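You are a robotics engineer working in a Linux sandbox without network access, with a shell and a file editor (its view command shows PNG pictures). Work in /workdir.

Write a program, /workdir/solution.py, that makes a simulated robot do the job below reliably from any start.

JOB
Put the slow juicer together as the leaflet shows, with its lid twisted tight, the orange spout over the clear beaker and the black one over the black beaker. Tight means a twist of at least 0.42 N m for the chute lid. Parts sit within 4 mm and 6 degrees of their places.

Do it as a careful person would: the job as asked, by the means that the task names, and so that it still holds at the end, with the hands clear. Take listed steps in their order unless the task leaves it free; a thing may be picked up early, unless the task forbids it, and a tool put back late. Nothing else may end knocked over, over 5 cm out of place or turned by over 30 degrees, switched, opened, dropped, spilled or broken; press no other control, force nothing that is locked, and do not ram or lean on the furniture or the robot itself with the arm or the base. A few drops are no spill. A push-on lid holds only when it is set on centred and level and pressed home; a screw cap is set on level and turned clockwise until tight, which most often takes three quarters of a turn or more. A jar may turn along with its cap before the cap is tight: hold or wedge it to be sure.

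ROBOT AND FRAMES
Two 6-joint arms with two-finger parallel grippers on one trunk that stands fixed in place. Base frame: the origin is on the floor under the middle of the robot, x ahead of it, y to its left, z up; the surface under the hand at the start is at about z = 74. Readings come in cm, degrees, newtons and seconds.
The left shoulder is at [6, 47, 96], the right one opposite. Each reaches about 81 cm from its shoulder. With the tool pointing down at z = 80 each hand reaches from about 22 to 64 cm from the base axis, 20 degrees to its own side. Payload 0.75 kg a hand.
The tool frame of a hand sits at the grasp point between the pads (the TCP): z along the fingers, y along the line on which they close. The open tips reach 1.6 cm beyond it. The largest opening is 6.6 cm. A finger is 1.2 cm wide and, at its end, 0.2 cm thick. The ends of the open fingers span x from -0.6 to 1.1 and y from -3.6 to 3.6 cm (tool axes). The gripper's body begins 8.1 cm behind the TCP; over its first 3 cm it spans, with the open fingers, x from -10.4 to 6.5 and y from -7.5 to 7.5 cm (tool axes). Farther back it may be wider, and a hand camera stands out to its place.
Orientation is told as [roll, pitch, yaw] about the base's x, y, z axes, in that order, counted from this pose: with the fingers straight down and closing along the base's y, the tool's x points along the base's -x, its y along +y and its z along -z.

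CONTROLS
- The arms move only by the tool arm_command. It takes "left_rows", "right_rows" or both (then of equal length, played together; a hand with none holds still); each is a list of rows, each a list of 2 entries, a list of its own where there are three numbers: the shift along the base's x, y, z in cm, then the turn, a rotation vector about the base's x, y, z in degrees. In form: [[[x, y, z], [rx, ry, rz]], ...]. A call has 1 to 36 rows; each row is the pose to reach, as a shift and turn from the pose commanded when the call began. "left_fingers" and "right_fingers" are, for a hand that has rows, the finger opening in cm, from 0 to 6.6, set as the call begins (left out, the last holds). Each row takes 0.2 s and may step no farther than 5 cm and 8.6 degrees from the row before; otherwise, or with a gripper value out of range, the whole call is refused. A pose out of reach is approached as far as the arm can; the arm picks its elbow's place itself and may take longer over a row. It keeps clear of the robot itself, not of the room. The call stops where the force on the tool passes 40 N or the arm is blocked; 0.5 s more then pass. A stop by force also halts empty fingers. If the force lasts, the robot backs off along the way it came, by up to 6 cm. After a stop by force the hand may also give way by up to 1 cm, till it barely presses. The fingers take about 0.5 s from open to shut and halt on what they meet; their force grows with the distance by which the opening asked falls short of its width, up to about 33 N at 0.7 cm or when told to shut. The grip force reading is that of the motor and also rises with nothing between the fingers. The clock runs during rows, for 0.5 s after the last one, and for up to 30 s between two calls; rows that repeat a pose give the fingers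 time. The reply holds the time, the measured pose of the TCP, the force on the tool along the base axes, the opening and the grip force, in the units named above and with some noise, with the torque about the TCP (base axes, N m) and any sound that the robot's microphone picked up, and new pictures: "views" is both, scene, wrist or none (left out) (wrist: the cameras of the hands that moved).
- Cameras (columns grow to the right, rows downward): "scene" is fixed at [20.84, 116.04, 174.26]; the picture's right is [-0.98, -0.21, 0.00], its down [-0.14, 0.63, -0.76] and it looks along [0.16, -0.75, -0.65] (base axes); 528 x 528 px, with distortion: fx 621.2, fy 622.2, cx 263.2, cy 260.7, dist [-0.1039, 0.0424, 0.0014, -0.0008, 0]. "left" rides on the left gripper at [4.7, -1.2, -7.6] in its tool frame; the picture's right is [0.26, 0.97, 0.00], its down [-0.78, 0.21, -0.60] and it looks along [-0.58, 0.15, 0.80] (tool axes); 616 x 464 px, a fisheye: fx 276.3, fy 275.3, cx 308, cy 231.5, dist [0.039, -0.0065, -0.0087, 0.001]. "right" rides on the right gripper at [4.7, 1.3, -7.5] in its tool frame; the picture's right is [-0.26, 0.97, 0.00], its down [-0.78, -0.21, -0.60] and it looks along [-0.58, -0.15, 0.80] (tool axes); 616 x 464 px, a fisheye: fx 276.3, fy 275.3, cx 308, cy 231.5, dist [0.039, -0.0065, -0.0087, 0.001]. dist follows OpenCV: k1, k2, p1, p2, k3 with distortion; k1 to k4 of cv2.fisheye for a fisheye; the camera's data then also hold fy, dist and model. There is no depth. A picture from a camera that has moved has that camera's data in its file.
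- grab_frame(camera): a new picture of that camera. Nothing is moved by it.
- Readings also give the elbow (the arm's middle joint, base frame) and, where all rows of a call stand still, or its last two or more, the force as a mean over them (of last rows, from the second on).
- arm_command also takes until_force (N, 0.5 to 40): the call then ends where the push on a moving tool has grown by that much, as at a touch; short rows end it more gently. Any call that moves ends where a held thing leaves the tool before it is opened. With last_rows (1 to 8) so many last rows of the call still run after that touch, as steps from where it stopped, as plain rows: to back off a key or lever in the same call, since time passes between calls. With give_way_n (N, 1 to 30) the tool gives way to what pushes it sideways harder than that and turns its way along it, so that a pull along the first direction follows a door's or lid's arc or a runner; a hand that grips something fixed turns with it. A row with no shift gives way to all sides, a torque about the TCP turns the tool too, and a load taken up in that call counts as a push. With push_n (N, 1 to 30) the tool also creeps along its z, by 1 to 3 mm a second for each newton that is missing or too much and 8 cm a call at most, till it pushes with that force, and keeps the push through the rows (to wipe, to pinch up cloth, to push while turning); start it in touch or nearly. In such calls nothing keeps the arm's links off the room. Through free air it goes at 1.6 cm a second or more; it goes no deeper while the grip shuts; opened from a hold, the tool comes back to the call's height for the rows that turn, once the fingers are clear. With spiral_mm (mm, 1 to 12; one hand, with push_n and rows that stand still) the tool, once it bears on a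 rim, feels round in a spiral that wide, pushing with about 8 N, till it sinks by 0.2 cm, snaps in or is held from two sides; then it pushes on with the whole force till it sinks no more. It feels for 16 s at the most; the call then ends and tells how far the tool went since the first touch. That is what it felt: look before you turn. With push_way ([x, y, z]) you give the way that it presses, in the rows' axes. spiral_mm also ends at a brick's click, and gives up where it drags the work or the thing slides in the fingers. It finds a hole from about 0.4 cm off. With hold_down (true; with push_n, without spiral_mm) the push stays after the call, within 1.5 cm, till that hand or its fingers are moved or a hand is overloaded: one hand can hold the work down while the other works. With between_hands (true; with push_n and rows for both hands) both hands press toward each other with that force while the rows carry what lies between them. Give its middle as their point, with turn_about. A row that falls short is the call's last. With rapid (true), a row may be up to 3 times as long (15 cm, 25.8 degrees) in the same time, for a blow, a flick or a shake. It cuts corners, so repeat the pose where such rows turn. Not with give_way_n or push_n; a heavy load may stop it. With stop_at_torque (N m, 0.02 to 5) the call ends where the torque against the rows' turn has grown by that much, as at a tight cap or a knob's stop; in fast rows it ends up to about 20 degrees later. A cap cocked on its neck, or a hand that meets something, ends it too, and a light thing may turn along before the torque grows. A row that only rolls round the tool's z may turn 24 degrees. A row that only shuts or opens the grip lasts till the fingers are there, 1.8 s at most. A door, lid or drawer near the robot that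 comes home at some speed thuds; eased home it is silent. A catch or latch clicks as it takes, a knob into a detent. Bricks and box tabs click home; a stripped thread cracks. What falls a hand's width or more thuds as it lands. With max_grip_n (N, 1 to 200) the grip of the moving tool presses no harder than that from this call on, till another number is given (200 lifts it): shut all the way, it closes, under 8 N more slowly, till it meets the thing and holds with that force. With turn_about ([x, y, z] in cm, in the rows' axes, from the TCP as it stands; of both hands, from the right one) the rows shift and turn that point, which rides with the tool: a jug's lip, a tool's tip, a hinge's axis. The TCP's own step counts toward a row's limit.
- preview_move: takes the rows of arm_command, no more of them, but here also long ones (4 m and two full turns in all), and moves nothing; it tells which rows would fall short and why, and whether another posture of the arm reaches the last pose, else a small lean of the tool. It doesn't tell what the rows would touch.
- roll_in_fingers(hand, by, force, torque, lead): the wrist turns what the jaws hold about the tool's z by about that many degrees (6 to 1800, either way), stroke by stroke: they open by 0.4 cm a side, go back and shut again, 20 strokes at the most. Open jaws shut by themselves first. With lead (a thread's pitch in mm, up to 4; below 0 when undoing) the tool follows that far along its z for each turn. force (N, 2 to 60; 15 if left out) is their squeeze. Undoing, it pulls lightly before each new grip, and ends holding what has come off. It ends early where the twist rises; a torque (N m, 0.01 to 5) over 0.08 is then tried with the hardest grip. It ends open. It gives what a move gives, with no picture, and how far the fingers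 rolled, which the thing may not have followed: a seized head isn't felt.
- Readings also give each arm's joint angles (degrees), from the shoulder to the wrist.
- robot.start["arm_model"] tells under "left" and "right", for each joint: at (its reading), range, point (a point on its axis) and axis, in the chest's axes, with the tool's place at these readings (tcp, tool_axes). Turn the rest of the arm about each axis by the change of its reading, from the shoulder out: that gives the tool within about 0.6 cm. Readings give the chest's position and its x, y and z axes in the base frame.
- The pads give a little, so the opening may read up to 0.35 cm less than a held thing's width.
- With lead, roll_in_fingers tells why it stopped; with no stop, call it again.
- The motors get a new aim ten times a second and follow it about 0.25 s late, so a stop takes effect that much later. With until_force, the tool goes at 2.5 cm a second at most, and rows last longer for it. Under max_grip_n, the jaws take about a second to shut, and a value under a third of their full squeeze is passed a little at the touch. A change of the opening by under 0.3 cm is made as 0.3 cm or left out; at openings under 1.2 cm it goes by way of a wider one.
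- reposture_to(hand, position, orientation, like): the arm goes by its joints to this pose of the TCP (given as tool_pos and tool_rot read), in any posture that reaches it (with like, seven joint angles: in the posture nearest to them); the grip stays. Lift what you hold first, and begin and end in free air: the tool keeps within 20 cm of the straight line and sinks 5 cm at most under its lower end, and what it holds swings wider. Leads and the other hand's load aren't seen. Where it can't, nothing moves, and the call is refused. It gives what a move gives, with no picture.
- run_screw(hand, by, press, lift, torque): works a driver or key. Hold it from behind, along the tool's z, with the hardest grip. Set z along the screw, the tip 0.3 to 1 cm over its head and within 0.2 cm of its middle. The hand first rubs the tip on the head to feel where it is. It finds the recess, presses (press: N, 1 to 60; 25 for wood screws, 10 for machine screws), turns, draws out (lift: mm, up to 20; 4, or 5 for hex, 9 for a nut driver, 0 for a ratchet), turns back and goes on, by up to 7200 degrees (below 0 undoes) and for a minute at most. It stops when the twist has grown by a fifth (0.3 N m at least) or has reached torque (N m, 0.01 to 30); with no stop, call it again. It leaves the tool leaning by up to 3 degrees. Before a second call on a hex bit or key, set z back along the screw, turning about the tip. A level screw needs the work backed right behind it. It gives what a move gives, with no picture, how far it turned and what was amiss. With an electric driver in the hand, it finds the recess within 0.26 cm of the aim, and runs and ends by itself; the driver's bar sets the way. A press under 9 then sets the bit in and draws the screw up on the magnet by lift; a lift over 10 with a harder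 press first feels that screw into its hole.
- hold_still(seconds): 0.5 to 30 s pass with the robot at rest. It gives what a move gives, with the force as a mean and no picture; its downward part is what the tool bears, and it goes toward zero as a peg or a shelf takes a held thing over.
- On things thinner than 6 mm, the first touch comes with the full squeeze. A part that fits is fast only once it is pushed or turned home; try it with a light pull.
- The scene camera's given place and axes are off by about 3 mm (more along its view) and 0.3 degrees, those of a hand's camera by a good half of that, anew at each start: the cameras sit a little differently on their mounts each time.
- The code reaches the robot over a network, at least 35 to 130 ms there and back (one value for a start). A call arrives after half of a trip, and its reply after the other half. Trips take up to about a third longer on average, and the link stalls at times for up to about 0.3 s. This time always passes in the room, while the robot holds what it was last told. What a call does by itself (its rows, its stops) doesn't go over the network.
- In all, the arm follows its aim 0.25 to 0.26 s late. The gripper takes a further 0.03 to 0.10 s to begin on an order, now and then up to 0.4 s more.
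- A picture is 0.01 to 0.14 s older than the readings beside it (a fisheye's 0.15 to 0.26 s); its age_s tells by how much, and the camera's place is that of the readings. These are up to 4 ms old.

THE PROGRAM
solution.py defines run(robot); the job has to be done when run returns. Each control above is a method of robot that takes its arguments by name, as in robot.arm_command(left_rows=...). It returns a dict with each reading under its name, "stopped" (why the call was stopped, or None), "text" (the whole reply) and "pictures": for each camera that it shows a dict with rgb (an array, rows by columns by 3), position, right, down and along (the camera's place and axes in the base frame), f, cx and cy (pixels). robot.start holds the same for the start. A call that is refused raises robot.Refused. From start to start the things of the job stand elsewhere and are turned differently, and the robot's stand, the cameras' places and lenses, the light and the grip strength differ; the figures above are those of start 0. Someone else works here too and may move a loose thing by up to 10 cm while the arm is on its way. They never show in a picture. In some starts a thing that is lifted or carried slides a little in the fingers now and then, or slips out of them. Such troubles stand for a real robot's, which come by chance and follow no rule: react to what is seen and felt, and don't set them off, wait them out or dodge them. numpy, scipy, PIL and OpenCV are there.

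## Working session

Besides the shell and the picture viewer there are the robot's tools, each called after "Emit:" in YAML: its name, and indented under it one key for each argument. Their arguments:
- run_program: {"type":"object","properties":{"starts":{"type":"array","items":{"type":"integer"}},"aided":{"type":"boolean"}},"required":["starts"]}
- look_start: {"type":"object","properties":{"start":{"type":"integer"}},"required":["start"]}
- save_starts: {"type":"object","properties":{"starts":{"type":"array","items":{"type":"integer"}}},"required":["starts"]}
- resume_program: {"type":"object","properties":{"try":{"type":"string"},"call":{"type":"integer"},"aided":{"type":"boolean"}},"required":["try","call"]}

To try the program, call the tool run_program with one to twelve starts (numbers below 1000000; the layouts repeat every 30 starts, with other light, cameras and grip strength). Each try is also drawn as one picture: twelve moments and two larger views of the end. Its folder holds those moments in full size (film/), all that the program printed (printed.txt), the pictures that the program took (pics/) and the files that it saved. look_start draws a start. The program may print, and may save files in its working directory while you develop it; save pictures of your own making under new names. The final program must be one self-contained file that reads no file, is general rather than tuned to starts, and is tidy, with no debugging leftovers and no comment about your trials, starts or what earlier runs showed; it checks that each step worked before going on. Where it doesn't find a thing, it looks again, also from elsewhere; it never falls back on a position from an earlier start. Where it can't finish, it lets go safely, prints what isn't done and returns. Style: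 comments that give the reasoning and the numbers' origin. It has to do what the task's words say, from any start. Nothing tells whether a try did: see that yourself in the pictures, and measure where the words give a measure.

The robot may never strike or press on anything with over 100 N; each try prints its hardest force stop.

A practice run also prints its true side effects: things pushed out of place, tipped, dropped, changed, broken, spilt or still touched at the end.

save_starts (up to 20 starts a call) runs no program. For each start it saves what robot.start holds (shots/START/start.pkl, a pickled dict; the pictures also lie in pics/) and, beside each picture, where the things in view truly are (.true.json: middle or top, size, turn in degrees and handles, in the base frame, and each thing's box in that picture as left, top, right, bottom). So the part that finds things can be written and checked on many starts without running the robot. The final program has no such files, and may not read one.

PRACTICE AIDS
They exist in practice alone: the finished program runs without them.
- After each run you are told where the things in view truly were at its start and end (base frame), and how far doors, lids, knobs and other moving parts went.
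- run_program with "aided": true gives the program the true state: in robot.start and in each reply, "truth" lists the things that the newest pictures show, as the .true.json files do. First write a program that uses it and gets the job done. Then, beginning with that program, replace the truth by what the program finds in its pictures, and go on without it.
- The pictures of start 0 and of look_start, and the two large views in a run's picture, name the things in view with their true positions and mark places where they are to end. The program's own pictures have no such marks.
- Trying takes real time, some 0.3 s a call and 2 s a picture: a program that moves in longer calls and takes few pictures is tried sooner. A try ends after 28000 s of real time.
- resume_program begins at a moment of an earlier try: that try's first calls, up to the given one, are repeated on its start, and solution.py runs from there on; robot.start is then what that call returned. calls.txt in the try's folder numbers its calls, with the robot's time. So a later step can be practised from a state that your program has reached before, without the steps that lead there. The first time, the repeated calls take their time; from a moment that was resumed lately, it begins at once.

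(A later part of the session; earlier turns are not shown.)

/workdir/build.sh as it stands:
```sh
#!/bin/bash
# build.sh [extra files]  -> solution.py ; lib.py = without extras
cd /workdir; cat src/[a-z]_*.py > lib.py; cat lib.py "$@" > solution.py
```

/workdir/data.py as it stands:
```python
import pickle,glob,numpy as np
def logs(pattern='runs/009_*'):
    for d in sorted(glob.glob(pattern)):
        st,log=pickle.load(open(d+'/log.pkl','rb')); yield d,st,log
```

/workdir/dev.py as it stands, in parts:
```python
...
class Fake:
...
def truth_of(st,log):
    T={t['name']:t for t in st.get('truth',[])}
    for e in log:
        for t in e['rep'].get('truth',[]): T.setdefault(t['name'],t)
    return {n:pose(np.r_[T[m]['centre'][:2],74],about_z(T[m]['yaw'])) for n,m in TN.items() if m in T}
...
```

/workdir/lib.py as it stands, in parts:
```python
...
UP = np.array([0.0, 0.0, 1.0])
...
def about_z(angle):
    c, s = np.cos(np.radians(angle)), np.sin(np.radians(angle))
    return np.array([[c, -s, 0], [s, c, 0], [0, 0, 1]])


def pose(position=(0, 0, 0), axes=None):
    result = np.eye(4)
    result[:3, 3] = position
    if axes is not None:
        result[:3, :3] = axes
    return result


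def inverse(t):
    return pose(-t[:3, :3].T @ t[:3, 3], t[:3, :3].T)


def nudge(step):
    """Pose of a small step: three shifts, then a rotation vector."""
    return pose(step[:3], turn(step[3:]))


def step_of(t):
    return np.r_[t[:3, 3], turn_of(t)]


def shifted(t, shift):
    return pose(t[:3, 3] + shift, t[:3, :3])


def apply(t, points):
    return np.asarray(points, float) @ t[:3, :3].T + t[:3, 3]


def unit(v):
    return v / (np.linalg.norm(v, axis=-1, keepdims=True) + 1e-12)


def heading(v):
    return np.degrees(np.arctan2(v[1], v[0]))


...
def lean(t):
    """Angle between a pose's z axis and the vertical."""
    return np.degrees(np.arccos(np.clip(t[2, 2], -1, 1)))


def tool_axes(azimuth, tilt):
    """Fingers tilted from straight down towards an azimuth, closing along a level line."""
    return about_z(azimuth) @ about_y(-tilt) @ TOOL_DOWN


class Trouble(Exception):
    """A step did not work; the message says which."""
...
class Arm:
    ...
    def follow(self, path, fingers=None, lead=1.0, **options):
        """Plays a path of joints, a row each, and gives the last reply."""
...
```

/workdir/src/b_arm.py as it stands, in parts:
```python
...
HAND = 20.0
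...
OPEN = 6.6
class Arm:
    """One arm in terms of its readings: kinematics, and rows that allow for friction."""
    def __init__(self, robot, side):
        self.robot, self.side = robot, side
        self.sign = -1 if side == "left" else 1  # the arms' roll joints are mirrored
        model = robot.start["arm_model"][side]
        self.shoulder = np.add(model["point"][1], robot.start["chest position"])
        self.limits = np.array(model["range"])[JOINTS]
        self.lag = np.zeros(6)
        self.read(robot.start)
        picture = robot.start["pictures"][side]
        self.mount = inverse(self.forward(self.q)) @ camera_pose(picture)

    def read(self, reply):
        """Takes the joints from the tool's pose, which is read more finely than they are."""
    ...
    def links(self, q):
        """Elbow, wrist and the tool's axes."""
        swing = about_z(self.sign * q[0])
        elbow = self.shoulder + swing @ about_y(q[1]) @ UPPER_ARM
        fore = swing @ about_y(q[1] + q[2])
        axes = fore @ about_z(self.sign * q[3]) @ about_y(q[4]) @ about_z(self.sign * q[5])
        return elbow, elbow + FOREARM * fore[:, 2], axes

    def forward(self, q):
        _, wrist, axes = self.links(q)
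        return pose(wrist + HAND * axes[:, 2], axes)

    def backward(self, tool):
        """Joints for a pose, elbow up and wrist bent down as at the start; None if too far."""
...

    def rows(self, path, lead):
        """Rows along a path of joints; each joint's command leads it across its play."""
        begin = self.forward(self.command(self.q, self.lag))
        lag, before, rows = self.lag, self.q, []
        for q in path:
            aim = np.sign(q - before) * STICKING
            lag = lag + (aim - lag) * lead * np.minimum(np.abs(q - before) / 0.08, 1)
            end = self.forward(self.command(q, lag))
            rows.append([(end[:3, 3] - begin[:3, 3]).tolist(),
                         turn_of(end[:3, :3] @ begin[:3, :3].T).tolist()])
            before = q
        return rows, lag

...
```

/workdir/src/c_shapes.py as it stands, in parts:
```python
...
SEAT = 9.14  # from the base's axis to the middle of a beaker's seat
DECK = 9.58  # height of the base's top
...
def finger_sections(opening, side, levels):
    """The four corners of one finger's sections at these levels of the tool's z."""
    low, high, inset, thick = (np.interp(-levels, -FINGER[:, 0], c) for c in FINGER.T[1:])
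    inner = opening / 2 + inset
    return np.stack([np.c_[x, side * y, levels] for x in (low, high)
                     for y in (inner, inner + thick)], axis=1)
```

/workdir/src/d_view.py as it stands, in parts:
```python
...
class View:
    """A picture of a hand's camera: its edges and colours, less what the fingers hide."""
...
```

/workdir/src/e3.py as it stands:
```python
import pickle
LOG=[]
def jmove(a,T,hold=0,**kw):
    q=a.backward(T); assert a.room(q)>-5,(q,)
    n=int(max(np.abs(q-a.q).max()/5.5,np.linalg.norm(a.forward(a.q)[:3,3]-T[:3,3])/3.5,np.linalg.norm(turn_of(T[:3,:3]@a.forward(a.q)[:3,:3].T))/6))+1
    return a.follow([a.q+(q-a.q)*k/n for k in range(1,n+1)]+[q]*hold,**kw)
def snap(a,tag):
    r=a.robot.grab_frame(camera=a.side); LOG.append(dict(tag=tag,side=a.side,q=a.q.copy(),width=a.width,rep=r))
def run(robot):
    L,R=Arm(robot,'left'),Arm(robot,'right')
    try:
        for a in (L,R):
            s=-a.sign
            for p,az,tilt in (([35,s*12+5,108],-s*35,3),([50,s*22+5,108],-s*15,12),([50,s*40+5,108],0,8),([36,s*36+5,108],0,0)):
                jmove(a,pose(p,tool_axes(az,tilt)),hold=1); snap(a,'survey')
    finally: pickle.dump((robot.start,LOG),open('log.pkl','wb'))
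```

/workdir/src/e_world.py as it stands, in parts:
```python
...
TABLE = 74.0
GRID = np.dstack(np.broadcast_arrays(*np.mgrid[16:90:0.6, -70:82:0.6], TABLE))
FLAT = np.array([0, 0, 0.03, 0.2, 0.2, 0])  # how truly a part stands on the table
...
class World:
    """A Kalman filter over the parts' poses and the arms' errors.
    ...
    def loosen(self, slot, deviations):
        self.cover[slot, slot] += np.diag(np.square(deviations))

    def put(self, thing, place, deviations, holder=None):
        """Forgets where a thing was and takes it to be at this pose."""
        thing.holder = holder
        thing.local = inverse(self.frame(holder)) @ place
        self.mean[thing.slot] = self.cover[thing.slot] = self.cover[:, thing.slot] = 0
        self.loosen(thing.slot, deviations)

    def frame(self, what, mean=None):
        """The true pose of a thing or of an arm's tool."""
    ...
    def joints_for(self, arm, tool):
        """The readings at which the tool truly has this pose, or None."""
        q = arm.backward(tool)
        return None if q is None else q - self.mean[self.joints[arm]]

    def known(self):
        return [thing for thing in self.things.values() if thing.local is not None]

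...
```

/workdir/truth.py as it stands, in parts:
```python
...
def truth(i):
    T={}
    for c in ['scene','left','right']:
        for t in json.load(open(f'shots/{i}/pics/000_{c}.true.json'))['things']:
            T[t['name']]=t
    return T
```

```bash
cd /workdir; cat > src/f_plan.py <<'EOF'


# ---------------------------------------------------------------- grips and free space

class Grip:
    """How a part is held, and where it belongs on the base.

    seat: its place in the base's frame
    depth: how far under its top the fingers reach
    width: its thickness there; gap: the opening with which the fingers come and go
    wall: the radius of the wall that they pinch; without it they take it across
    entry: how far over its seat it first meets the things around it
    drop: how far over its seat it is let go, where the fingers can't follow it down
    """

    def __init__(self, seat, depth, width, gap, tilts, entry, wall=0, drop=0, force=200):
        self.seat, self.depth, self.width, self.gap = pose(seat), depth, width, gap
        self.tilts, self.entry, self.wall, self.drop, self.force = tilts, entry, wall, drop, force

    def holds(self, shape):
        """The tool's poses on the part, for a hand that comes along the part's x."""
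        for tilt in self.tilts:
            # The part of a finger below the top is centred on the line of touch. Its end
            # is 0.9 cm wide, and its lower edge rises 11 degrees less than the tool's axis.
            depth = self.depth if self.wall else min(self.depth, 2.0) / 2
            behind = depth * np.tan(np.radians(tilt + 11))
            ahead = 0.9 * np.cos(np.radians(tilt))
            sag = ((behind + ahead) / 2) ** 2 / (2 * self.wall) if self.wall else 0
            axes = tool_axes(0, tilt)
            for side in (-1, 1) if self.wall else (0,):
                corner = [(behind - ahead) / 2, side * (self.wall - sag / 2),
                          shape.height - self.depth]
                yield tilt, pose(corner - axes @ [0.8, 0, 1.65], axes)


class ConeGrip(Grip):
    """The funnel's wall slopes at 45 degrees, so the fingers close across it at that angle."""

    def holds(self, shape):
        for roll in (-90, 90):
            axes = tool_axes(0, 45) @ about_z(roll)
            rim = np.array([-self.wall, 0, shape.height - 0.1])
            yield 45, pose(rim + axes @ [-0.25, 0, self.depth - 1.65], axes)


STEEP = (10, 20, 30, 38, 45, 51, 56)
# In the leaflet's order. Heights: the tray's seats at 1.0, the chamber's floor 0.3 over the
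# deck and its rim 7.5, the lid's chute 5.7 over that rim.
GRIPS = {
    "pulp beaker": Grip((-SEAT, 0, 1.0), 2.6, 5.9, OPEN, STEEP[1:], entry=0.6),
    "juice beaker": Grip((SEAT, 0, 1.0), 2.6, 5.9, OPEN, STEEP[1:], entry=0.6),
    "seal": Grip((0, 0, DECK), 0.8, 3.1, 4.8, STEEP[:5], entry=4.0, force=12),
    "chamber": Grip((0, 0, DECK), 2.0, 0.5, 2.4, STEEP, entry=4.0, wall=4.9),
    "cage": Grip((0, 0, DECK + 0.3), 0.95, 0.5, 2.0, STEEP, entry=7.3, wall=4.35, drop=1.9),
    "strainer": Grip((0, 0, DECK + 0.3), 0.95, 0.5, 2.0, STEEP, entry=7.3, wall=3.9, drop=1.4),
    "auger": Grip((0, 0, DECK + 0.9), 1.3, 1.46, 3.4, STEEP, entry=6.7),
    "lid": Grip((0, 0, DECK + 6.9), 3.0, 4.8, OPEN, STEEP, entry=1.2),
    "funnel": ConeGrip((0, 0, DECK + 11.9), 1.7, 0.3, 2.0, (), entry=1.7, wall=4.5),
    "pusher": Grip((0, 0, DECK + 8.6), 1.7, 2.7, 4.4, STEEP, entry=6.8),
}
BACK = 7.0  # the hand looks at a part from this far back along the fingers


def backed(tool, distance):
    return shifted(tool, -distance * tool[:3, 2])


class Space:
    """What one hand, with what it holds, has to keep clear of. All is told in balls (hand)
    and upright cylinders (things)."""

    def __init__(self, world, arm, opening, held=None, absent=(), touch=()):
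        """held: a shape and its pose in the tool's frame; touch: things that the finger tips
        and the held part may come to, as they then may to the table."""
        self.world, self.arm = world, arm
        levels = np.array([1.7, 0, -1.6, -3.3, -4.4, -5.5, -7])
        fingers = np.hstack([finger_sections(opening, side, levels) for side in (-1, 1)])
        near = fingers[:2].reshape(-1, 3)
        if held:
            near = np.r_[near, apply(held[1], held[0].skin)]
        # The gripper's rail, its two cameras and its body, within the given outer measures.
        body = [(x, y, -8.4, 1.4) for x in (-1.3, 1.3) for y in np.linspace(-6.3, 6.3, 7)]
        body += [(5.0, 1.2 * arm.sign, -8.8, 2.0), (-8.0, 0, -11.5, 3.0), (-4.5, 0, -12, 3.0),
                 (0, 0, -13, 4.2), (0, 0, -17, 4.2), (0, 0, -21, 4.2)]
        points = np.r_[near, fingers[2:].reshape(-1, 3)]
        self.balls = np.r_[np.c_[points, np.zeros(len(points))], body]
        self.radii = np.r_[self.balls[:, 3], [4.0] * 4]
        self.near = (np.arange(len(self.radii)) < len(near)) & bool(touch)
        columns = [(*apply(world.frame(thing), (x, 0, top)), radius, thing in touch)
                   for thing in world.known()
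                   if thing.holder not in world.arms and thing not in absent
                   for x, radius, top in thing.shape.bulk]
        self.columns = np.array(columns or [(0, 0, 0, 0, 0)])
        self.spared = self.near[:, None] & (self.columns[:, 4] > 0)
        base = world.things["base"]
        self.base = world.frame(base)[:3, 3] if base.local is not None else np.array([99, 0, 0])

    def clearance(self, q):
        """The least distance at these joint readings; below 0 something would touch."""
        elbow, wrist, axes = self.arm.links(q + self.world.mean[self.world.joints[self.arm]])
        points = np.r_[self.balls[:, :3] @ axes.T + wrist + HAND * axes[:, 2],
                       np.linspace(wrist, elbow, 5)[1:]]
        x, y, z = points.T
        cx, cy, top, radius, _ = self.columns.T
        things = np.maximum(np.hypot(x[:, None] - cx, y[:, None] - cy) - radius, z[:, None] - top)
        # The robot's own platform, and the leaflet, which leans back behind the base.
        platform = np.maximum(x - 18, z - 85)
        leaflet = np.max([0.89 * (self.base[0] + 15 - x) + 0.45 * (z - TABLE), z - TABLE - 27,
                          abs(y - self.base[1] - 23) - 30], axis=0)
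        apart = np.min([np.where(self.spared, 99, things).min(1), platform,
                        np.where(self.near, 99, np.minimum(z - TABLE, leaflet))], axis=0)
        return (apart - self.radii).min()

    def cost(self, tools):
        """How awkward it is to pass through these poses; infinite where it can't be done."""
        postures = [self.world.joints_for(self.arm, tool) for tool in tools]
        room = min(self.arm.room(q) for q in postures)
        if room < 0:
            return np.inf
        clearance = min(self.clearance(q) for q in postures)
        if clearance < 0.3:
            return np.inf
        return (max(0, 3 - room / 5) ** 2 + 2 * max(0, 2.0 - clearance) ** 2
                + (postures[0][3] / 60) ** 2 + (postures[0][5] / 150) ** 2)

    def route(self, start, goal):
        """Postures from one to another, a row apart, over whatever is between them."""
        def raised(q, up, back):
            tool = self.arm.forward(q)
            way = unit((tool[:3, 3] - self.arm.shoulder) * [1, 1, 0])
            return self.arm.backward(shifted(tool, up * UP - back * way))

        margin = min(2.5, self.clearance(start) - 0.2, self.clearance(goal) - 0.2)
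        high = [self.arm.forward(q)[2, 3] for q in (start, goal)]
        best = (-np.inf, None)
        for over, back in itertools.product((None, 0, 4, 8, 13, 19, 26), (0, 6, -6, 14)):
            ways = [start, goal]
            if over is not None:
                ways[1:1] = [raised(q, max(high) + over - z, back) for q, z in zip(ways, high)]
            if (over is None and back) or any(self.arm.room(q) < -2 for q in ways[1:-1]):
                continue
            path = self.arm.paced(ways)
            least = min(self.clearance(q) for q in path)
            if least >= margin:
                return path
            best = max(best, (least, path), key=lambda pair: pair[0])
        if best[0] < min(margin, 0.5):
            raise Trouble("no free way for the %s hand" % self.arm.side)
        return best[1]


class Leg:
    """One carry: an arm takes a thing with the tool at `hold` on it and sets it at `goal`."""

    def __init__(self, cost, arm, hold, goal, final):
        self.cost, self.arm, self.hold, self.goal, self.final = cost, arm, hold, goal, final


class Planner:
    """Chooses arm, tilt and directions. The hand keeps its tilt from taking a part to setting
    it down, so that the part stays upright; a round part may arrive turned any way."""

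    TURNS = np.arange(0, 360, 10)

    def __init__(self, world):
        self.world = world

    def stack(self):
        base = self.world.things["base"]
        return [base] + [t for t in self.world.known() if t.holder is base and "beaker" not in t.name]

    def seat(self, thing):
        return self.world.frame(self.world.things["base"]) @ GRIPS[thing.name].seat

    def costs(self, arm, thing, hold, place, final):
        """The cost of a hold at a place, for each turn of the hand about the part's axis."""
        grip = GRIPS[thing.name]
        touch = [thing] + (self.stack() if final and "beaker" not in thing.name else [])
        empty = Space(self.world, arm, grip.gap, absent=[thing], touch=touch)
        costs = []
        for angle in self.TURNS:
            tool = place @ pose(UP * grip.drop * final, about_z(angle)) @ hold
            lift = grip.entry - grip.drop + 1.5 if final else 3.0
            costs.append(empty.cost([tool, backed(tool, BACK), shifted(tool, UP * lift)]))
        return np.array(costs)

    def ends(self, thing, place, final):
        """All ways to have a thing in hand at a place: {(arm, hold's number): costs}."""
        return {(arm, k): self.costs(arm, thing, hold, place, final) + ((tilt - 30) / 25) ** 2
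                for arm in self.world.arms
                for k, (tilt, hold) in enumerate(GRIPS[thing.name].holds(thing.shape))
                if np.linalg.norm(place[:3, 3] - arm.shoulder) < 90}

    def join(self, thing, taking, setting, goal, final):
        """The best leg between two places, given the ways at each; it may cost infinity."""
        holds = [hold for _, hold in GRIPS[thing.name].holds(thing.shape)]
        best = Leg(np.inf, None, None, goal, final)
        for arm, k in taking.keys() & setting.keys():
            first, second = taking[arm, k], setting[arm, k]
            i = np.argmin(first + second if thing.shape.keys else first)
            j = i if thing.shape.keys else np.argmin(second)
            if first[i] + second[j] < best.cost:
                turned = goal @ pose(axes=about_z(self.TURNS[j] - self.TURNS[i]))
                best = Leg(first[i] + second[j], arm,
                           pose(axes=about_z(self.TURNS[i])) @ holds[k], turned, final)
        return best

    def free_spots(self, thing):
        """Bare places on the table with room for a thing, the roomiest and handiest first."""
        bare = self.world.bare.copy()
        here = np.linalg.norm(GRID - self.world.frame(thing)[:3, 3], axis=2)
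        bare |= here < thing.shape.reach + 1
        room = 0.6 * cv2.distanceTransform(np.pad(bare, 1).astype(np.uint8), cv2.DIST_L2, 5)[1:-1, 1:-1]
        for other in self.world.known():
            for x, radius, _ in other.shape.bulk if other is not thing else ():
                middle = apply(self.world.frame(other), (x, 0, 0))
                room = np.minimum(room, np.linalg.norm((GRID - middle)[..., :2], axis=2) - radius)
        far = np.max([np.linalg.norm(GRID - arm.shoulder, axis=2) for arm in self.world.arms], 0)
        spare = room - thing.shape.reach
        worth = np.where((spare > 1.5) & (GRID[..., 0] > 26), np.minimum(spare, 6) - 0.25 * far, -np.inf)
        while np.isfinite(worth.max()):
            spot = GRID[np.unravel_index(worth.argmax(), worth.shape)]
            worth[np.linalg.norm(GRID - spot, axis=2) < 6] = -np.inf
            yield spot

    def next_leg(self, thing):
        """Straight to its seat if a hand can; else to a place on the table from which one can."""
        place, seat = self.world.frame(thing), self.seat(thing)
        taking, setting = self.ends(thing, place, False), self.ends(thing, seat, True)
        best = self.join(thing, taking, setting, seat, True)
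        cost = best.cost - 10  # a second carry is worth avoiding
        for spot in itertools.islice(self.free_spots(thing), 8):
            if cost < 6:
                break
            between = self.ends(thing, pose(spot), False)
            for shift in range(0, len(self.TURNS), 2) if thing.shape.keys else (0,):
                turned = {way: np.roll(costs, -shift) for way, costs in between.items()}
                first = self.join(thing, taking, turned, pose(spot, about_z(self.TURNS[shift])), False)
                both = first.cost + self.join(thing, turned, setting, seat, True).cost
                if both < cost:
                    best, cost = first, both
        if not np.isfinite(best.cost):
            raise Trouble("no hand can bring the %s to its place" % thing.name)
        return best
EOF
python - <<'EOF'
s=open('/workdir/src/b_arm.py').read()
s=s.replace('''    def rows(self, path, lead):''','''    def paced(self, postures):
        """Rows through postures: well within a row's limits, and gentle at both ends."""
        fine = np.vstack([np.linspace(a, b, 12, endpoint=False)
                          for a, b in zip(postures, postures[1:])] + [postures[-1]])
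        tools = [self.forward(q) for q in fine]
        steps = np.array([step_of(inverse(a) @ b) for a, b in zip(tools, tools[1:])])
        rows = np.r_[0, np.cumsum(np.max([np.linalg.norm(steps[:, :3], axis=1) / 3.6,
                                          np.linalg.norm(steps[:, 3:], axis=1) / 6.5,
                                          np.abs(np.diff(fine, axis=0)).max(1) / 8], axis=0))]
        pace = np.r_[0.4, np.ones(int(rows[-1])), 0.6, 0.25]
        marks = np.cumsum(pace) / pace.sum() * rows[-1]
        return list(np.array([np.interp(marks, rows, joint) for joint in fine.T]).T)

    def rows(self, path, lead):''')
open('/workdir/src/b_arm.py','w').write(s)
EOF
./build.sh src/e3.py
cat > t7.py <<'EOF'
from dev import *
from data import logs
for k,(d,st,log) in enumerate(logs(sys.argv[1] if len(sys.argv)>1 else 'runs/009_*')):
    arms={s:Arm(Fake(st),s) for s in('left','right')}; W=World(list(arms.values())); T=truth_of(st,log)
    for n in T: W.put(W.things[n],T[n],[.05,.05,.03,.1,.1,.5])
    for e in log:
        a=arms[e['side']]; a.q=e['q']; v=View(e['rep']['pictures'][a.side],a); f=W.read(v)
    P=Planner(W); t=time.time(); out=[]
    for n in GRIPS:
        th=W.things[n]
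        try:
            for i in range(3):
                leg=P.next_leg(th); tool=leg.goal@leg.hold; t0=W.frame(th)@leg.hold
                out.append('%s:%s%d(%d>%d)c%.0f%s'%(n[:5],leg.arm.side[0],round(180-lean(tool)),heading(t0[:,2]),heading(tool[:,2]),leg.cost,'' if leg.final else '@%d,%d'%tuple(leg.goal[:2,3])))
                if leg.final: break
                W.put(th,leg.goal,FLAT)
        except Trouble as e: out.append('!!'+str(e))
        W.put(th,P.seat(th),FLAT,W.things['base'])
    print(d[-2:],T['base'][:2,3],'%.0fs'%(time.time()-t),*out)
EOF
python t7.py
```

```text
30 [48.00 -2.00] 2s pulp :l20(-5>-69)c1 juice:r20(-23>69)c1 seal:l30(49>-50)c2 chamb:l30(24>-60)c1 cage:r20(20>29)c0 strai:r20(2>29)c0 auger:r30(-56>39)c1 lid:l30(109>-50)c1 funne:l45(-94>-60)c3 pushe:r38(14>39)c1
31 [43.00 18.00] 2s pulp :l20(22>-70)c1 juice:r38(172>69)c3 seal:l30(-143>-20)c2 chamb:l20(-19>-20)c1 cage:l20(-37>-30)c0 strai:r56(-17>49)c10 auger:l30(-54>-40)c0 lid:l20(75>-40)c1 funne:l45(-64>-50)c4 pushe:l38(-117>-40)c10
32 [53.00  8.00] 2s pulp :l20(2>-70)c1 juice:r30(136>69)c2 seal:l30(-119>-40)c1 chamb:l20(-7>-20)c0 cage:r51(116>59)c3 strai:l30(-63>-40)c0 auger:r51(135>49)c4 lid:l30(121>-40)c1 funne:l45(96>-30)c1 pushe:l51(-58>-20)c12
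33 [48.00  3.00] 2s pulp :l20(31>-70)c1 juice:r20(-59>69)c1 seal:l30(-77>-40)c4 chamb:l20(-19>-20)c0 cage:r38(13>49)c1 strai:r30(-94>69)c1 auger:l30(-61>-40)c0 lid:l30(123>-40)c1 funne:l45(141>-40)c1 pushe:r45(-86>49)c3
34 [48.00 -7.00] 2s pulp :l20(-80>-70)c1 juice:r20(131>69)c2 seal:l38(-102>-50)c2 chamb:l38(78>-100)c5 cage:r30(20>49)c0 strai:r20(66>40)c1 auger:r20(-17>40)c1 lid:l38(-126>-50)c2 funne:l45(-130>-60)c2 pushe:r30(100>39)c1
35 [53.00  3.00] 2s pulp :l20(8>-70)c1 juice:r30(-3>69)c0 seal:l30(-160>-40)c1 chamb:l30(-25>-30)c0 cage:l30(-50>-40)c0 strai:r38(-97>29)c2 auger:r45(101>49)c2 lid:l30(116>-40)c1 funne:l45(-135>-50)c2 pushe:r51(-12>49)c5
36 [53.00  8.00] 2s pulp :l20(3>-69)c1 juice:r30(48>60)c1 seal:l20(23>-39)c1 chamb:l30(-115>-29)c1 cage:r51(137>60)c3 strai:r51(50>40)c3 auger:l30(-61>-39)c0 lid:l20(53>-39)c1 funne:r45(94>60)c2 pushe:r30(40>80)c0@32,0 pushe:l30(-50>-39)c1
37 [48.00 -2.00] 2s pulp :l20(1>-70)c0 juice:r20(80>70)c1 seal:l30(93>-50)c1 chamb:l30(-31>0)c0 cage:r20(22>29)c0 strai:r45(16>49)c2 auger:r30(98>49)c1 lid:l30(102>-40)c1 funne:l45(-127>-60)c2 pushe:l38(-59>-50)c1
38 [48.00  8.00] 2s pulp :l20(24>-69)c1 juice:r20(16>69)c0 seal:l30(130>-39)c1 chamb:l20(-58>-9)c1 cage:r45(13>59)c2 strai:r45(140>59)c2 auger:l30(-64>-39)c0 lid:l30(145>-39)c1 funne:l45(68>-29)c2 pushe:r51(153>50)c5
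39 [43.00 -2.00] 3s pulp :l20(-10>-70)c0 juice:r20(123>69)c1 seal:l20(-170>-50)c1 chamb:l20(-45>-40)c0 cage:r30(34>59)c0 strai:r20(23>49)c0 auger:r30(114>49)c1 lid:l30(-133>-50)c1 funne:l45(-129>-60)c2 pushe:l30(-57>-50)c1
```

```bash
cd /workdir; python - <<'EOF'
s=open('/workdir/src/f_plan.py').read()
s=s.replace("""+ (postures[0][3] / 60) ** 2 + (postures[0][5] / 150) ** 2)""","""+ (((postures[0][3:] - [0, 65, 0]) / [60, 45, 150]) ** 2).sum())""")
s=s.replace('''    seat: its place in the base's frame
''','''    seat: its place in the base's frame; on: the part that centres it, if not the base
''')
s=s.replace("""entry, wall=0, drop=0, force=200):
""","""entry, on="base", wall=0, drop=0, force=200):
        self.on = on
""")
s=s.replace("entry=7.3, wall=4.35","entry=7.3, on=\"chamber\", wall=4.35").replace("STEEP, entry=1.2)","STEEP, entry=1.2, on=\"chamber\")").replace("entry=1.7, wall","entry=1.7, on=\"lid\", wall").replace("entry=6.8)","entry=6.8, on=\"lid\")")
s=s.replace('''        return self.world.frame(self.world.things["base"]) @ GRIPS[thing.name].seat
''','''        grip, things = GRIPS[thing.name], self.world.things
        base, on = self.world.frame(things["base"]), things[grip.on]
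        off = apply(inverse(base) @ self.world.frame(on), UP * on.shape.height)
        return base @ shifted(grip.seat, off * [1, 1, 0])
''')
s=s.replace('''    """One carry: an arm takes a thing with the tool at `hold` on it and sets it at `goal`."""

    def __init__(self, cost, arm, hold, goal, final):
        self.cost, self.arm, self.hold, self.goal, self.final = cost, arm, hold, goal, final
''','''    """One carry: an arm takes a thing with the tool at `hold` on it and sets it down, turned
    by `spin`, at a `spot` on the table or, without one, on its seat."""

    def __init__(self, cost, arm=None, hold=None, spin=None, spot=None):
        self.cost, self.arm, self.hold, self.spin, self.spot = cost, arm, hold, spin, spot
''')
s=s.replace("def join(self, thing, taking, setting, goal, final):","def join(self, thing, taking, setting, spot=None):").replace("best = Leg(np.inf, None, None, goal, final)","best = Leg(np.inf)")
s=s.replace("""                turned = goal @ pose(axes=about_z(self.TURNS[j] - self.TURNS[i]))
                best = Leg(first[i] + second[j], arm,
                           pose(axes=about_z(self.TURNS[i])) @ holds[k], turned, final)""","""                best = Leg(first[i] + second[j], arm, pose(axes=about_z(self.TURNS[i])) @ holds[k],
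                           pose(axes=about_z(self.TURNS[j] - self.TURNS[i])), spot)""")
s=s.replace("self.join(thing, taking, setting, seat, True)","self.join(thing, taking, setting)").replace("pose(spot, about_z(self.TURNS[shift])), False)","pose(spot, about_z(self.TURNS[shift])))").replace("self.join(thing, turned, setting, seat, True)","self.join(thing, turned, setting)")
open('/workdir/src/f_plan.py','w').write(s)
EOF
cat > src/g_hand.py <<'EOF'


# ---------------------------------------------------------------- moving and looking

class Hand:
    """An arm in terms of true poses, as the filter knows them."""

    def __init__(self, arm, world):
        self.arm, self.world = arm, world

    @property
    def tool(self):
        return self.world.frame(self.arm)

    @property
    def held(self):
        return next((t for t in self.world.known() if t.holder is self.arm), None)

    def in_hand(self):
        return inverse(self.tool) @ self.world.frame(self.held)

    def space(self, **exceptions):
        held = self.held and (self.held.shape, self.in_hand())
        return Space(self.world, self.arm, self.arm.width if held else OPEN, held, **exceptions)

    def posture(self, tool):
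        q = self.world.joints_for(self.arm, tool)
        if self.arm.room(q) < -9:
            raise Trouble("the %s hand can't reach there" % self.arm.side)
        return q

    def play(self, path, **options):
        reply = self.arm.follow(path, **options)
        if reply["stopped"]:
            raise Trouble("the %s hand was stopped: %s" % (self.arm.side, reply["stopped"]))

    def travel(self, tool, **options):
        """Goes to a pose through free space."""
        self.play(self.space().route(self.arm.q, self.posture(tool)), **options)

    def line(self, tool, pace=1.5):
        """Postures along a straight line, so many cm apart, the last step shorter."""
        start = self.tool
        step = step_of(inverse(start) @ tool)
        rows = int(max(np.linalg.norm(step[:3]) / pace, np.linalg.norm(step[3:]) / 4)) + 1
        shares = np.r_[np.arange(1, rows + 1) / (rows + 0.3), 1] if rows > 1 else [1]
        return [self.posture(start @ nudge(share * step)) for share in shares]

    def straight(self, tool, pace=1.5, **options):
        self.play(self.line(tool, pace), **options)

    def miss(self, tool, point):
        """From where a point of the tool is to where it would be at this pose."""
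        return apply(tool, point) - apply(self.tool, point)

    def settle(self, tool, within, point=(0, 0, 1)):
        """Friction leaves the hand a mm or three off; small steps take up the rest."""
        for _ in range(5):
            if np.linalg.norm(self.miss(tool, point) * [1, 1, 0.6]) < within:
                break
            self.play([self.posture(tool)], lead=0.45)

    def fingers(self, opening, **options):
        self.arm.follow([self.arm.q], fingers=opening, **options)

    def look(self, wanted=()):
        """A picture is up to 0.26 s old, so the hand first stands still for longer."""
        self.arm.read(self.arm.robot.hold_still(seconds=0.5))
        picture = self.arm.robot.grab_frame(camera=self.arm.side)["pictures"][self.arm.side]
        self.view = View(picture, self.arm)
        if self.held:
            self.world.loosen(self.held.slot, [0.1, 0.1, 0.1, 1.5, 1.5, 1.5])
        return self.world.read(self.view, wanted)

    def park(self):
        out = -self.arm.sign
        if np.linalg.norm(self.tool[:3, 3] - [30, out * 50, 108]) > 5:
            self.travel(pose([30, out * 50, 108], tool_axes(0, 0)))
EOF
cat > src/h_job.py <<'EOF'


# ---------------------------------------------------------------- the job

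# Lookouts 34 cm over the table, as (x, y towards the hand's own side, azimuth inwards, tilt).
# The camera's clear part of the picture covers some 50 by 20 cm from there.
LOOKOUTS = [(35, 14, 35, 3), (50, 24, 15, 12), (50, 42, 0, 8), (36, 38, 0, 0)]


class Job:
    def __init__(self, robot):
        arms = [Arm(robot, "left"), Arm(robot, "right")]
        self.world = World(arms)
        self.planner = Planner(self.world)
        self.hands = {arm: Hand(arm, self.world) for arm in arms}
        self.things = self.world.things
        for arm in arms:
            self.world.read(View(robot.start["pictures"][arm.side], arm), self.things.values())

    def hand(self, arm):
        """An arm's hand, with the other one out of its way."""
        for other, hand in self.hands.items():
            if other is not arm:
                hand.park()
        return self.hands[arm]

    def survey(self):
        for arm in self.hands:
            hand, out = self.hands[arm], -arm.sign
            for x, y, azimuth, tilt in LOOKOUTS:
                hand.travel(pose([x, out * y + 5, TABLE + 34], tool_axes(-out * azimuth, tilt)))
                hand.look(self.things.values())

    def take(self, thing, leg):
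        """Grips a thing and lifts it. False if it is no longer where the plan had it."""
        hand, grip, world = self.hand(leg.arm), GRIPS[thing.name], self.world
        planned = world.frame(thing)
        hand.travel(backed(planned @ leg.hold, BACK), fingers=OPEN)
        for distance in (2.5, 0):
            world.loosen(thing.slot, [0.25, 0.25, 0, 0, 0, 1.5 * bool(thing.shape.keys)])
            if thing not in hand.look([thing]):
                raise Trouble("the %s is not where it was" % thing.name)
            moved = step_of(inverse(planned) @ world.frame(thing))
            if np.linalg.norm(moved[:3]) > 2 or abs(moved[5]) > 12:
                hand.straight(backed(planned @ leg.hold, BACK))
                return False
            tool = backed(world.frame(thing) @ leg.hold, distance)
            hand.straight(tool, pace=1.5 if distance else 0.9,
                          fingers=max(grip.gap, 4.0) if distance else grip.gap)
        hand.settle(tool, 0.15)
        hand.fingers(0, max_grip_n=grip.force)
        world.put(thing, world.frame(thing), [0.25, 0.25, 0.2, 3, 3, 4], holder=leg.arm)
        hand.straight(shifted(hand.tool, 3 * UP))
        return True

    def aim(self, hand, leg, height):
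        """The tool's pose with the held thing upright, so high over where it is to go."""
        goal = self.planner.seat(hand.held) if leg.spot is None else leg.spot
        return shifted(goal, height * UP) @ leg.spin @ inverse(hand.in_hand())

    def set_down(self, thing, leg):
        hand, grip, world = self.hands[leg.arm], GRIPS[thing.name], self.world
        entry, drop = (grip.entry, grip.drop) if leg.spot is None else (0, 0)
        if thing not in hand.look():
            raise Trouble("the %s does not show in the hand" % thing.name)
        over = self.aim(hand, leg, entry + 3)
        hand.travel(shifted(over, -4 * over[:3, 2] * [1, 1, 0]))
        hand.look()
        hand.straight(self.aim(hand, leg, entry + 1.2))
        hand.look()
        foot = hand.in_hand()[:3, 3]
        hand.straight(self.aim(hand, leg, entry + 0.5))
        hand.settle(self.aim(hand, leg, entry + 0.5), 0.1, foot)
        height = entry + 0.5
        while height > drop - 0.25:
            height = max(height - 0.6, drop - 0.25)
            tool = self.aim(hand, leg, height)
            hand.play([hand.posture(tool)], lead=0.7)
            print("   down %.2f" % height, hand.miss(tool, foot), hand.arm.force)
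            if hand.miss(tool, foot)[2] < -0.9:
                break
        place = world.frame(thing)
        hand.fingers(grip.gap, max_grip_n=200)
        if leg.spot is None:
            world.put(thing, self.planner.seat(thing) @ leg.spin, [0.15, 0.15, 0.2, 1.5, 1.5, 3], self.things["base"])
        else:
            world.put(thing, leg.spot @ leg.spin, FLAT + [0.3, 0.3, 0, 0, 0, 4])
        hand.straight(backed(hand.tool, 3), pace=0.8)
        hand.straight(backed(hand.tool, BACK - 3), fingers=OPEN)
        hand.look()

    def fit(self, thing):
        for _ in range(4):
            leg = self.planner.next_leg(thing)
            if self.take(thing, leg):
                self.set_down(thing, leg)
                if leg.spot is None:
                    return
EOF
cat > src/dbg.py <<'EOF'


# ================= development hooks
import pickle, traceback
np.set_printoptions(precision=2, suppress=True, linewidth=200, floatmode='fixed')
TN={'juice beaker':'juice beaker','pulp beaker':'pulp beaker','seal':'shaft seal','chamber':'juicing chamber','cage':'wiper cage','strainer':'strainer cone','auger':'auger','funnel':'feed funnel','pusher':'food pusher','lid':'chute lid','base':'slow juicer base'}
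class Spy:
    def __init__(s, robot):
        s.r=robot; s.start=robot.start; s.Refused=robot.Refused; s.n=0; s.truth={t['name']:t for t in robot.start.get('truth',[])}; s.now={}; s.t=0
    def __getattr__(s, name):
        def call(**kw):
            rep=getattr(s.r,name)(**kw); s.n+=1; s.t=rep.get('t',s.t); s.last=rep
            if rep.get('stopped'): print('  [%d] STOPPED'%s.n, rep['stopped'])
            for k in rep:
                if 'reach' in k or 'sound' in k or 'hear' in k: print('  [%d] NOTE'%s.n,k,rep[k])
            if name=='grab_frame':
                s.picture=rep['pictures'][kw['camera']]; s.now={t['name']:t for t in rep.get('truth',[])}; s.truth.update(s.now)
            return rep
        return call
def freeze(world):
    name=lambda h: None if h is None else getattr(h,'side',None) or h.name
    return dict(mean=world.mean.copy(),cover=world.cover.copy(),bare=np.packbits(world.bare),q={a.side:(a.q.copy(),a.width,a.lag.copy(),a.mount,world.last[a]) for a in world.arms},things={n:(name(t.holder),t.local) for n,t in world.things.items()})
def thaw(world,st):
    arms={a.side:a for a in world.arms}; world.mean=st['mean'].copy(); world.cover=st['cover'].copy(); world.bare=np.unpackbits(st['bare'])[:world.bare.size].reshape(world.bare.shape)>0
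    for s,(q,w,lag,mount,last) in st['q'].items(): a=arms[s]; a.q,a.width,a.lag,a.mount=q,w,lag,mount; world.last[a]=last
    for n,(h,l) in st['things'].items(): world.things[n].holder=arms.get(h) or world.things.get(h); world.things[n].local=l
def true_foot(spy,n):
    t=spy.truth.get(TN[n]); return None if t is None else np.array(t['centre'])
FOCUS=[None]
_read=World.read
def read(self,view,wanted=()):
    spy=view.arm.robot; st=freeze(self); fits=_read(self,view,wanted)
    if isinstance(spy,Spy) and spy.n:
        pickle.dump(dict(state=st,side=view.arm.side,picture=spy.picture,truth=spy.now,wanted=[t.name for t in wanted],focus=FOCUS[0]),open('look%03d.pkl'%spy.n,'wb'))
        out='  [%d] t%.0f look %s:'%(spy.n,spy.t,view.arm.side[0])+' '.join('%s%.0f/%.0f'%(t.name[:4],100*f.share,100*f.sharp) for t,f in fits.items() if t.holder is not None or t.name in('base',FOCUS[0]))
        th=self.things.get(FOCUS[0]); b=self.things['base']
        if th is not None and th.local is not None and b.local is not None:
            mid=lambda t:apply(self.frame(t),UP*t.shape.height/2)
            rel=mid(th)-mid(b); out+=' | rel %s lean %.1f'%(rel+UP*6.75,lean(self.frame(th)))
            if TN[th.name] in spy.now and TN['base'] in spy.truth:
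                t=spy.now[TN[th.name]]; out+=' err %s truelean %s'%(rel-(np.array(t['centre'])-true_foot(spy,'base')),t['tilt'])
                if th.shape.keys: out+=' yaw %.1f/%s'%(heading(self.frame(th)[:,0]),t['yaw'])
            if th.holder is view.arm: out+=' w%.2f'%view.arm.width
        print(out)
    return fits
World.read=read
_next=Planner.next_leg
def next_leg(self,thing):
    leg=_next(self,thing); FOCUS[0]=thing.name; t0=self.world.frame(thing)@leg.hold; t1=(self.seat(thing) if leg.spot is None else leg.spot)@leg.spin@leg.hold
    print('== [%d] %s: %s tilt %d az %d>%d cost %.1f %s'%(leg.arm.robot.n,thing.name,leg.arm.side,round(180-lean(t0)),heading(t0[:,2]),heading(t1[:,2]),leg.cost,'' if leg.spot is None else leg.spot[:2,3]))
    pickle.dump(freeze(self.world),open('state%03d.pkl'%leg.arm.robot.n,'wb'))
    return leg
Planner.next_leg=next_leg
EOF
cat > src/e4.py <<'EOF'
def run(robot):
    job=Job(Spy(robot)); job.survey()
    for n in ['pulp beaker','juice beaker','seal','chamber','cage','strainer','auger']:
        job.fit(job.things[n])
EOF
./build.sh src/dbg.py src/e4.py
```

```text
(no output)
```

Emit:
run_program:
  starts: [30]
  aided: true

```text
start 30: the program crashed; ended at 304 s after 239 calls; force stops 0; side effects: slow auger is still touched; picture: runs/010_start30/film.png
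truly, at the start (base frame, cm): juice beaker middle [44.0, -38.0, 77.3], turned 17.0 degrees; pulp beaker middle [38.2, 21.1, 77.3], turned 124.0 degrees; shaft seal middle [43.4, 36.8, 74.5], turned -70.0 degrees; juicing chamber middle [53.6, 26.9, 77.7], turned -5.0 degrees; wiper cage middle [51.3, -25.1, 77.2], turned -90.0 degrees; strainer cone middle [54.9, -39.0, 77.4], turned 152.0 degrees; auger middle [31.2, -19.7, 77.8], turned 73.0 degrees; feed funnel middle [34.5, 3.1, 75.7], turned 175.0 degrees; food pusher middle [63.9, -18.2, 77.9], turned 125.0 degrees; chute lid middle [44.0, 48.1, 77.3], turned 119.0 degrees; slow juicer base middle [48.0, -2.0, 80.7], turned -90.0 degrees
truly, at the end (base frame, cm): juice beaker middle [48.0, -11.1, 78.5], turned 176.0 degrees; pulp beaker middle [48.0, 7.3, 78.5], turned -3.0 degrees; shaft seal middle [47.9, -2.0, 84.0], turned -121.0 degrees; juicing chamber middle [47.8, -2.0, 87.2], turned -88.0 degrees; wiper cage middle [47.7, -1.9, 87.1], turned 2.0 degrees; strainer cone middle [47.8, -2.0, 87.3], turned -85.0 degrees; auger middle [31.2, -19.7, 80.8], turned 73.0 degrees; feed funnel middle [34.5, 3.1, 75.7], turned 175.0 degrees; food pusher middle [63.9, -18.2, 77.9], turned 125.0 degrees; chute lid middle [44.0, 48.1, 77.3], turned 119.0 degrees; slow juicer base middle [48.0, -2.0, 80.7], turned -90.0 degrees
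p85/79 juic75/72 seal83/95 | rel [-0.04 -0.02 13.15] lean 1.3 err [ 0.26 -0.02  0.00] truelean 0
== [187] strainer: right tilt 20 az -49>69 cost 0.8 
  [190] t249 look r:stra77/82 | rel [  7.10 -37.33   3.39] lean 0.1 err [ 0.20 -0.33 -0.06] truelean 0
  [193] t252 look r:stra83/91 | rel [  7.07 -37.35   3.39] lean 0.1 err [ 0.17 -0.35 -0.06] truelean 0
  [199] t258 look r:stra92/95 | rel [  7.17 -37.74   5.98] lean 1.8 err [ 0.17 -0.24  0.03] truelean 2 w0.36
  [202] t265 look r:base83/78 cham86/86 pulp86/80 seal96/93 stra85/89 | rel [-0.29 -1.26 24.10] lean 0.8 err [ 0.01 -0.26  0.35] truelean 1 w0.36
  [205] t268 look r:base78/75 cham91/90 cage78/76 pulp89/71 seal85/90 stra84/91 | rel [-0.10 -0.19 21.74] lean 0.6 err [-0.00 -0.19  0.39] truelean 1 w0.36
   down 7.20 [0.19 0.11 0.23] [12.70 14.70  1.50]
   down 6.60 [0.23 0.20 0.57] [12.10 14.00  1.60]
   down 6.00 [ 0.10  0.21 -0.04] [-6.90 -6.10 -4.50]
   down 5.40 [-0.08 -0.04 -0.00] [5.50 7.10 2.10]
   down 4.80 [ 0.07 -0.06 -0.27] [3.60 4.30 1.20]
   down 4.20 [-0.09 -0.06 -0.19] [1.50 3.00 1.90]
   down 3.60 [-0.00  0.08  0.11] [3.30 3.00 1.70]
   down 3.00 [-0.01  0.09  0.04] [2.70 3.30 3.10]
   down 2.40 [0.02 0.14 0.19] [1.70 3.00 2.80]
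   down 1.80 [0.07 0.23 0.15] [-0.90 -0.10  1.30]
   down 1.20 [0.05 0.02 0.07] [-0.70 -1.80  1.30]
   down 1.15 [0.13 0.06 0.16] [5.00 4.40 1.10]
  [228] t289 look r:base78/76 cham85/82 stra74/83 pulp78/63 juic73/67 | rel [-0.05  0.02 13.37] lean 0.1 err [0.15 0.02 0.02] truelean 0
== [228] auger: right tilt 30 az -60>39 cost 1.2 
  [231] t296 look r:juic92/85 auge73/65 | rel [-16.89 -17.94   3.84] lean 0.1 err [-0.09 -0.24 -0.01] truelean 0
  [234] t299 look r:juic91/80 auge66/62 | rel [-17.07 -17.92   3.85] lean 0.1 err [-0.27 -0.22 -0.00] truelean 0
  [239] t304 look r:juic94/92 | rel [-17.15 -17.91   6.83] lean 0.4 err [-0.35 -0.21 -0.02] truelean 0 w1.47
Traceback (most recent call last):
  File "solution.py", line 1331, in run
    job.fit(job.things[n])
    ~~~~~~~^^^^^^^^^^^^^^^
  File "solution.py", line 1272, in fit
    self.set_down(thing, leg)
    ~~~~~~~~~~~~~^^^^^^^^^^^^
  File "solution.py", line 1241, in set_down
    raise Trouble("the %s does not show in the hand" % thing.name)
<run_path>.Trouble: the auger does not show in the hand
```

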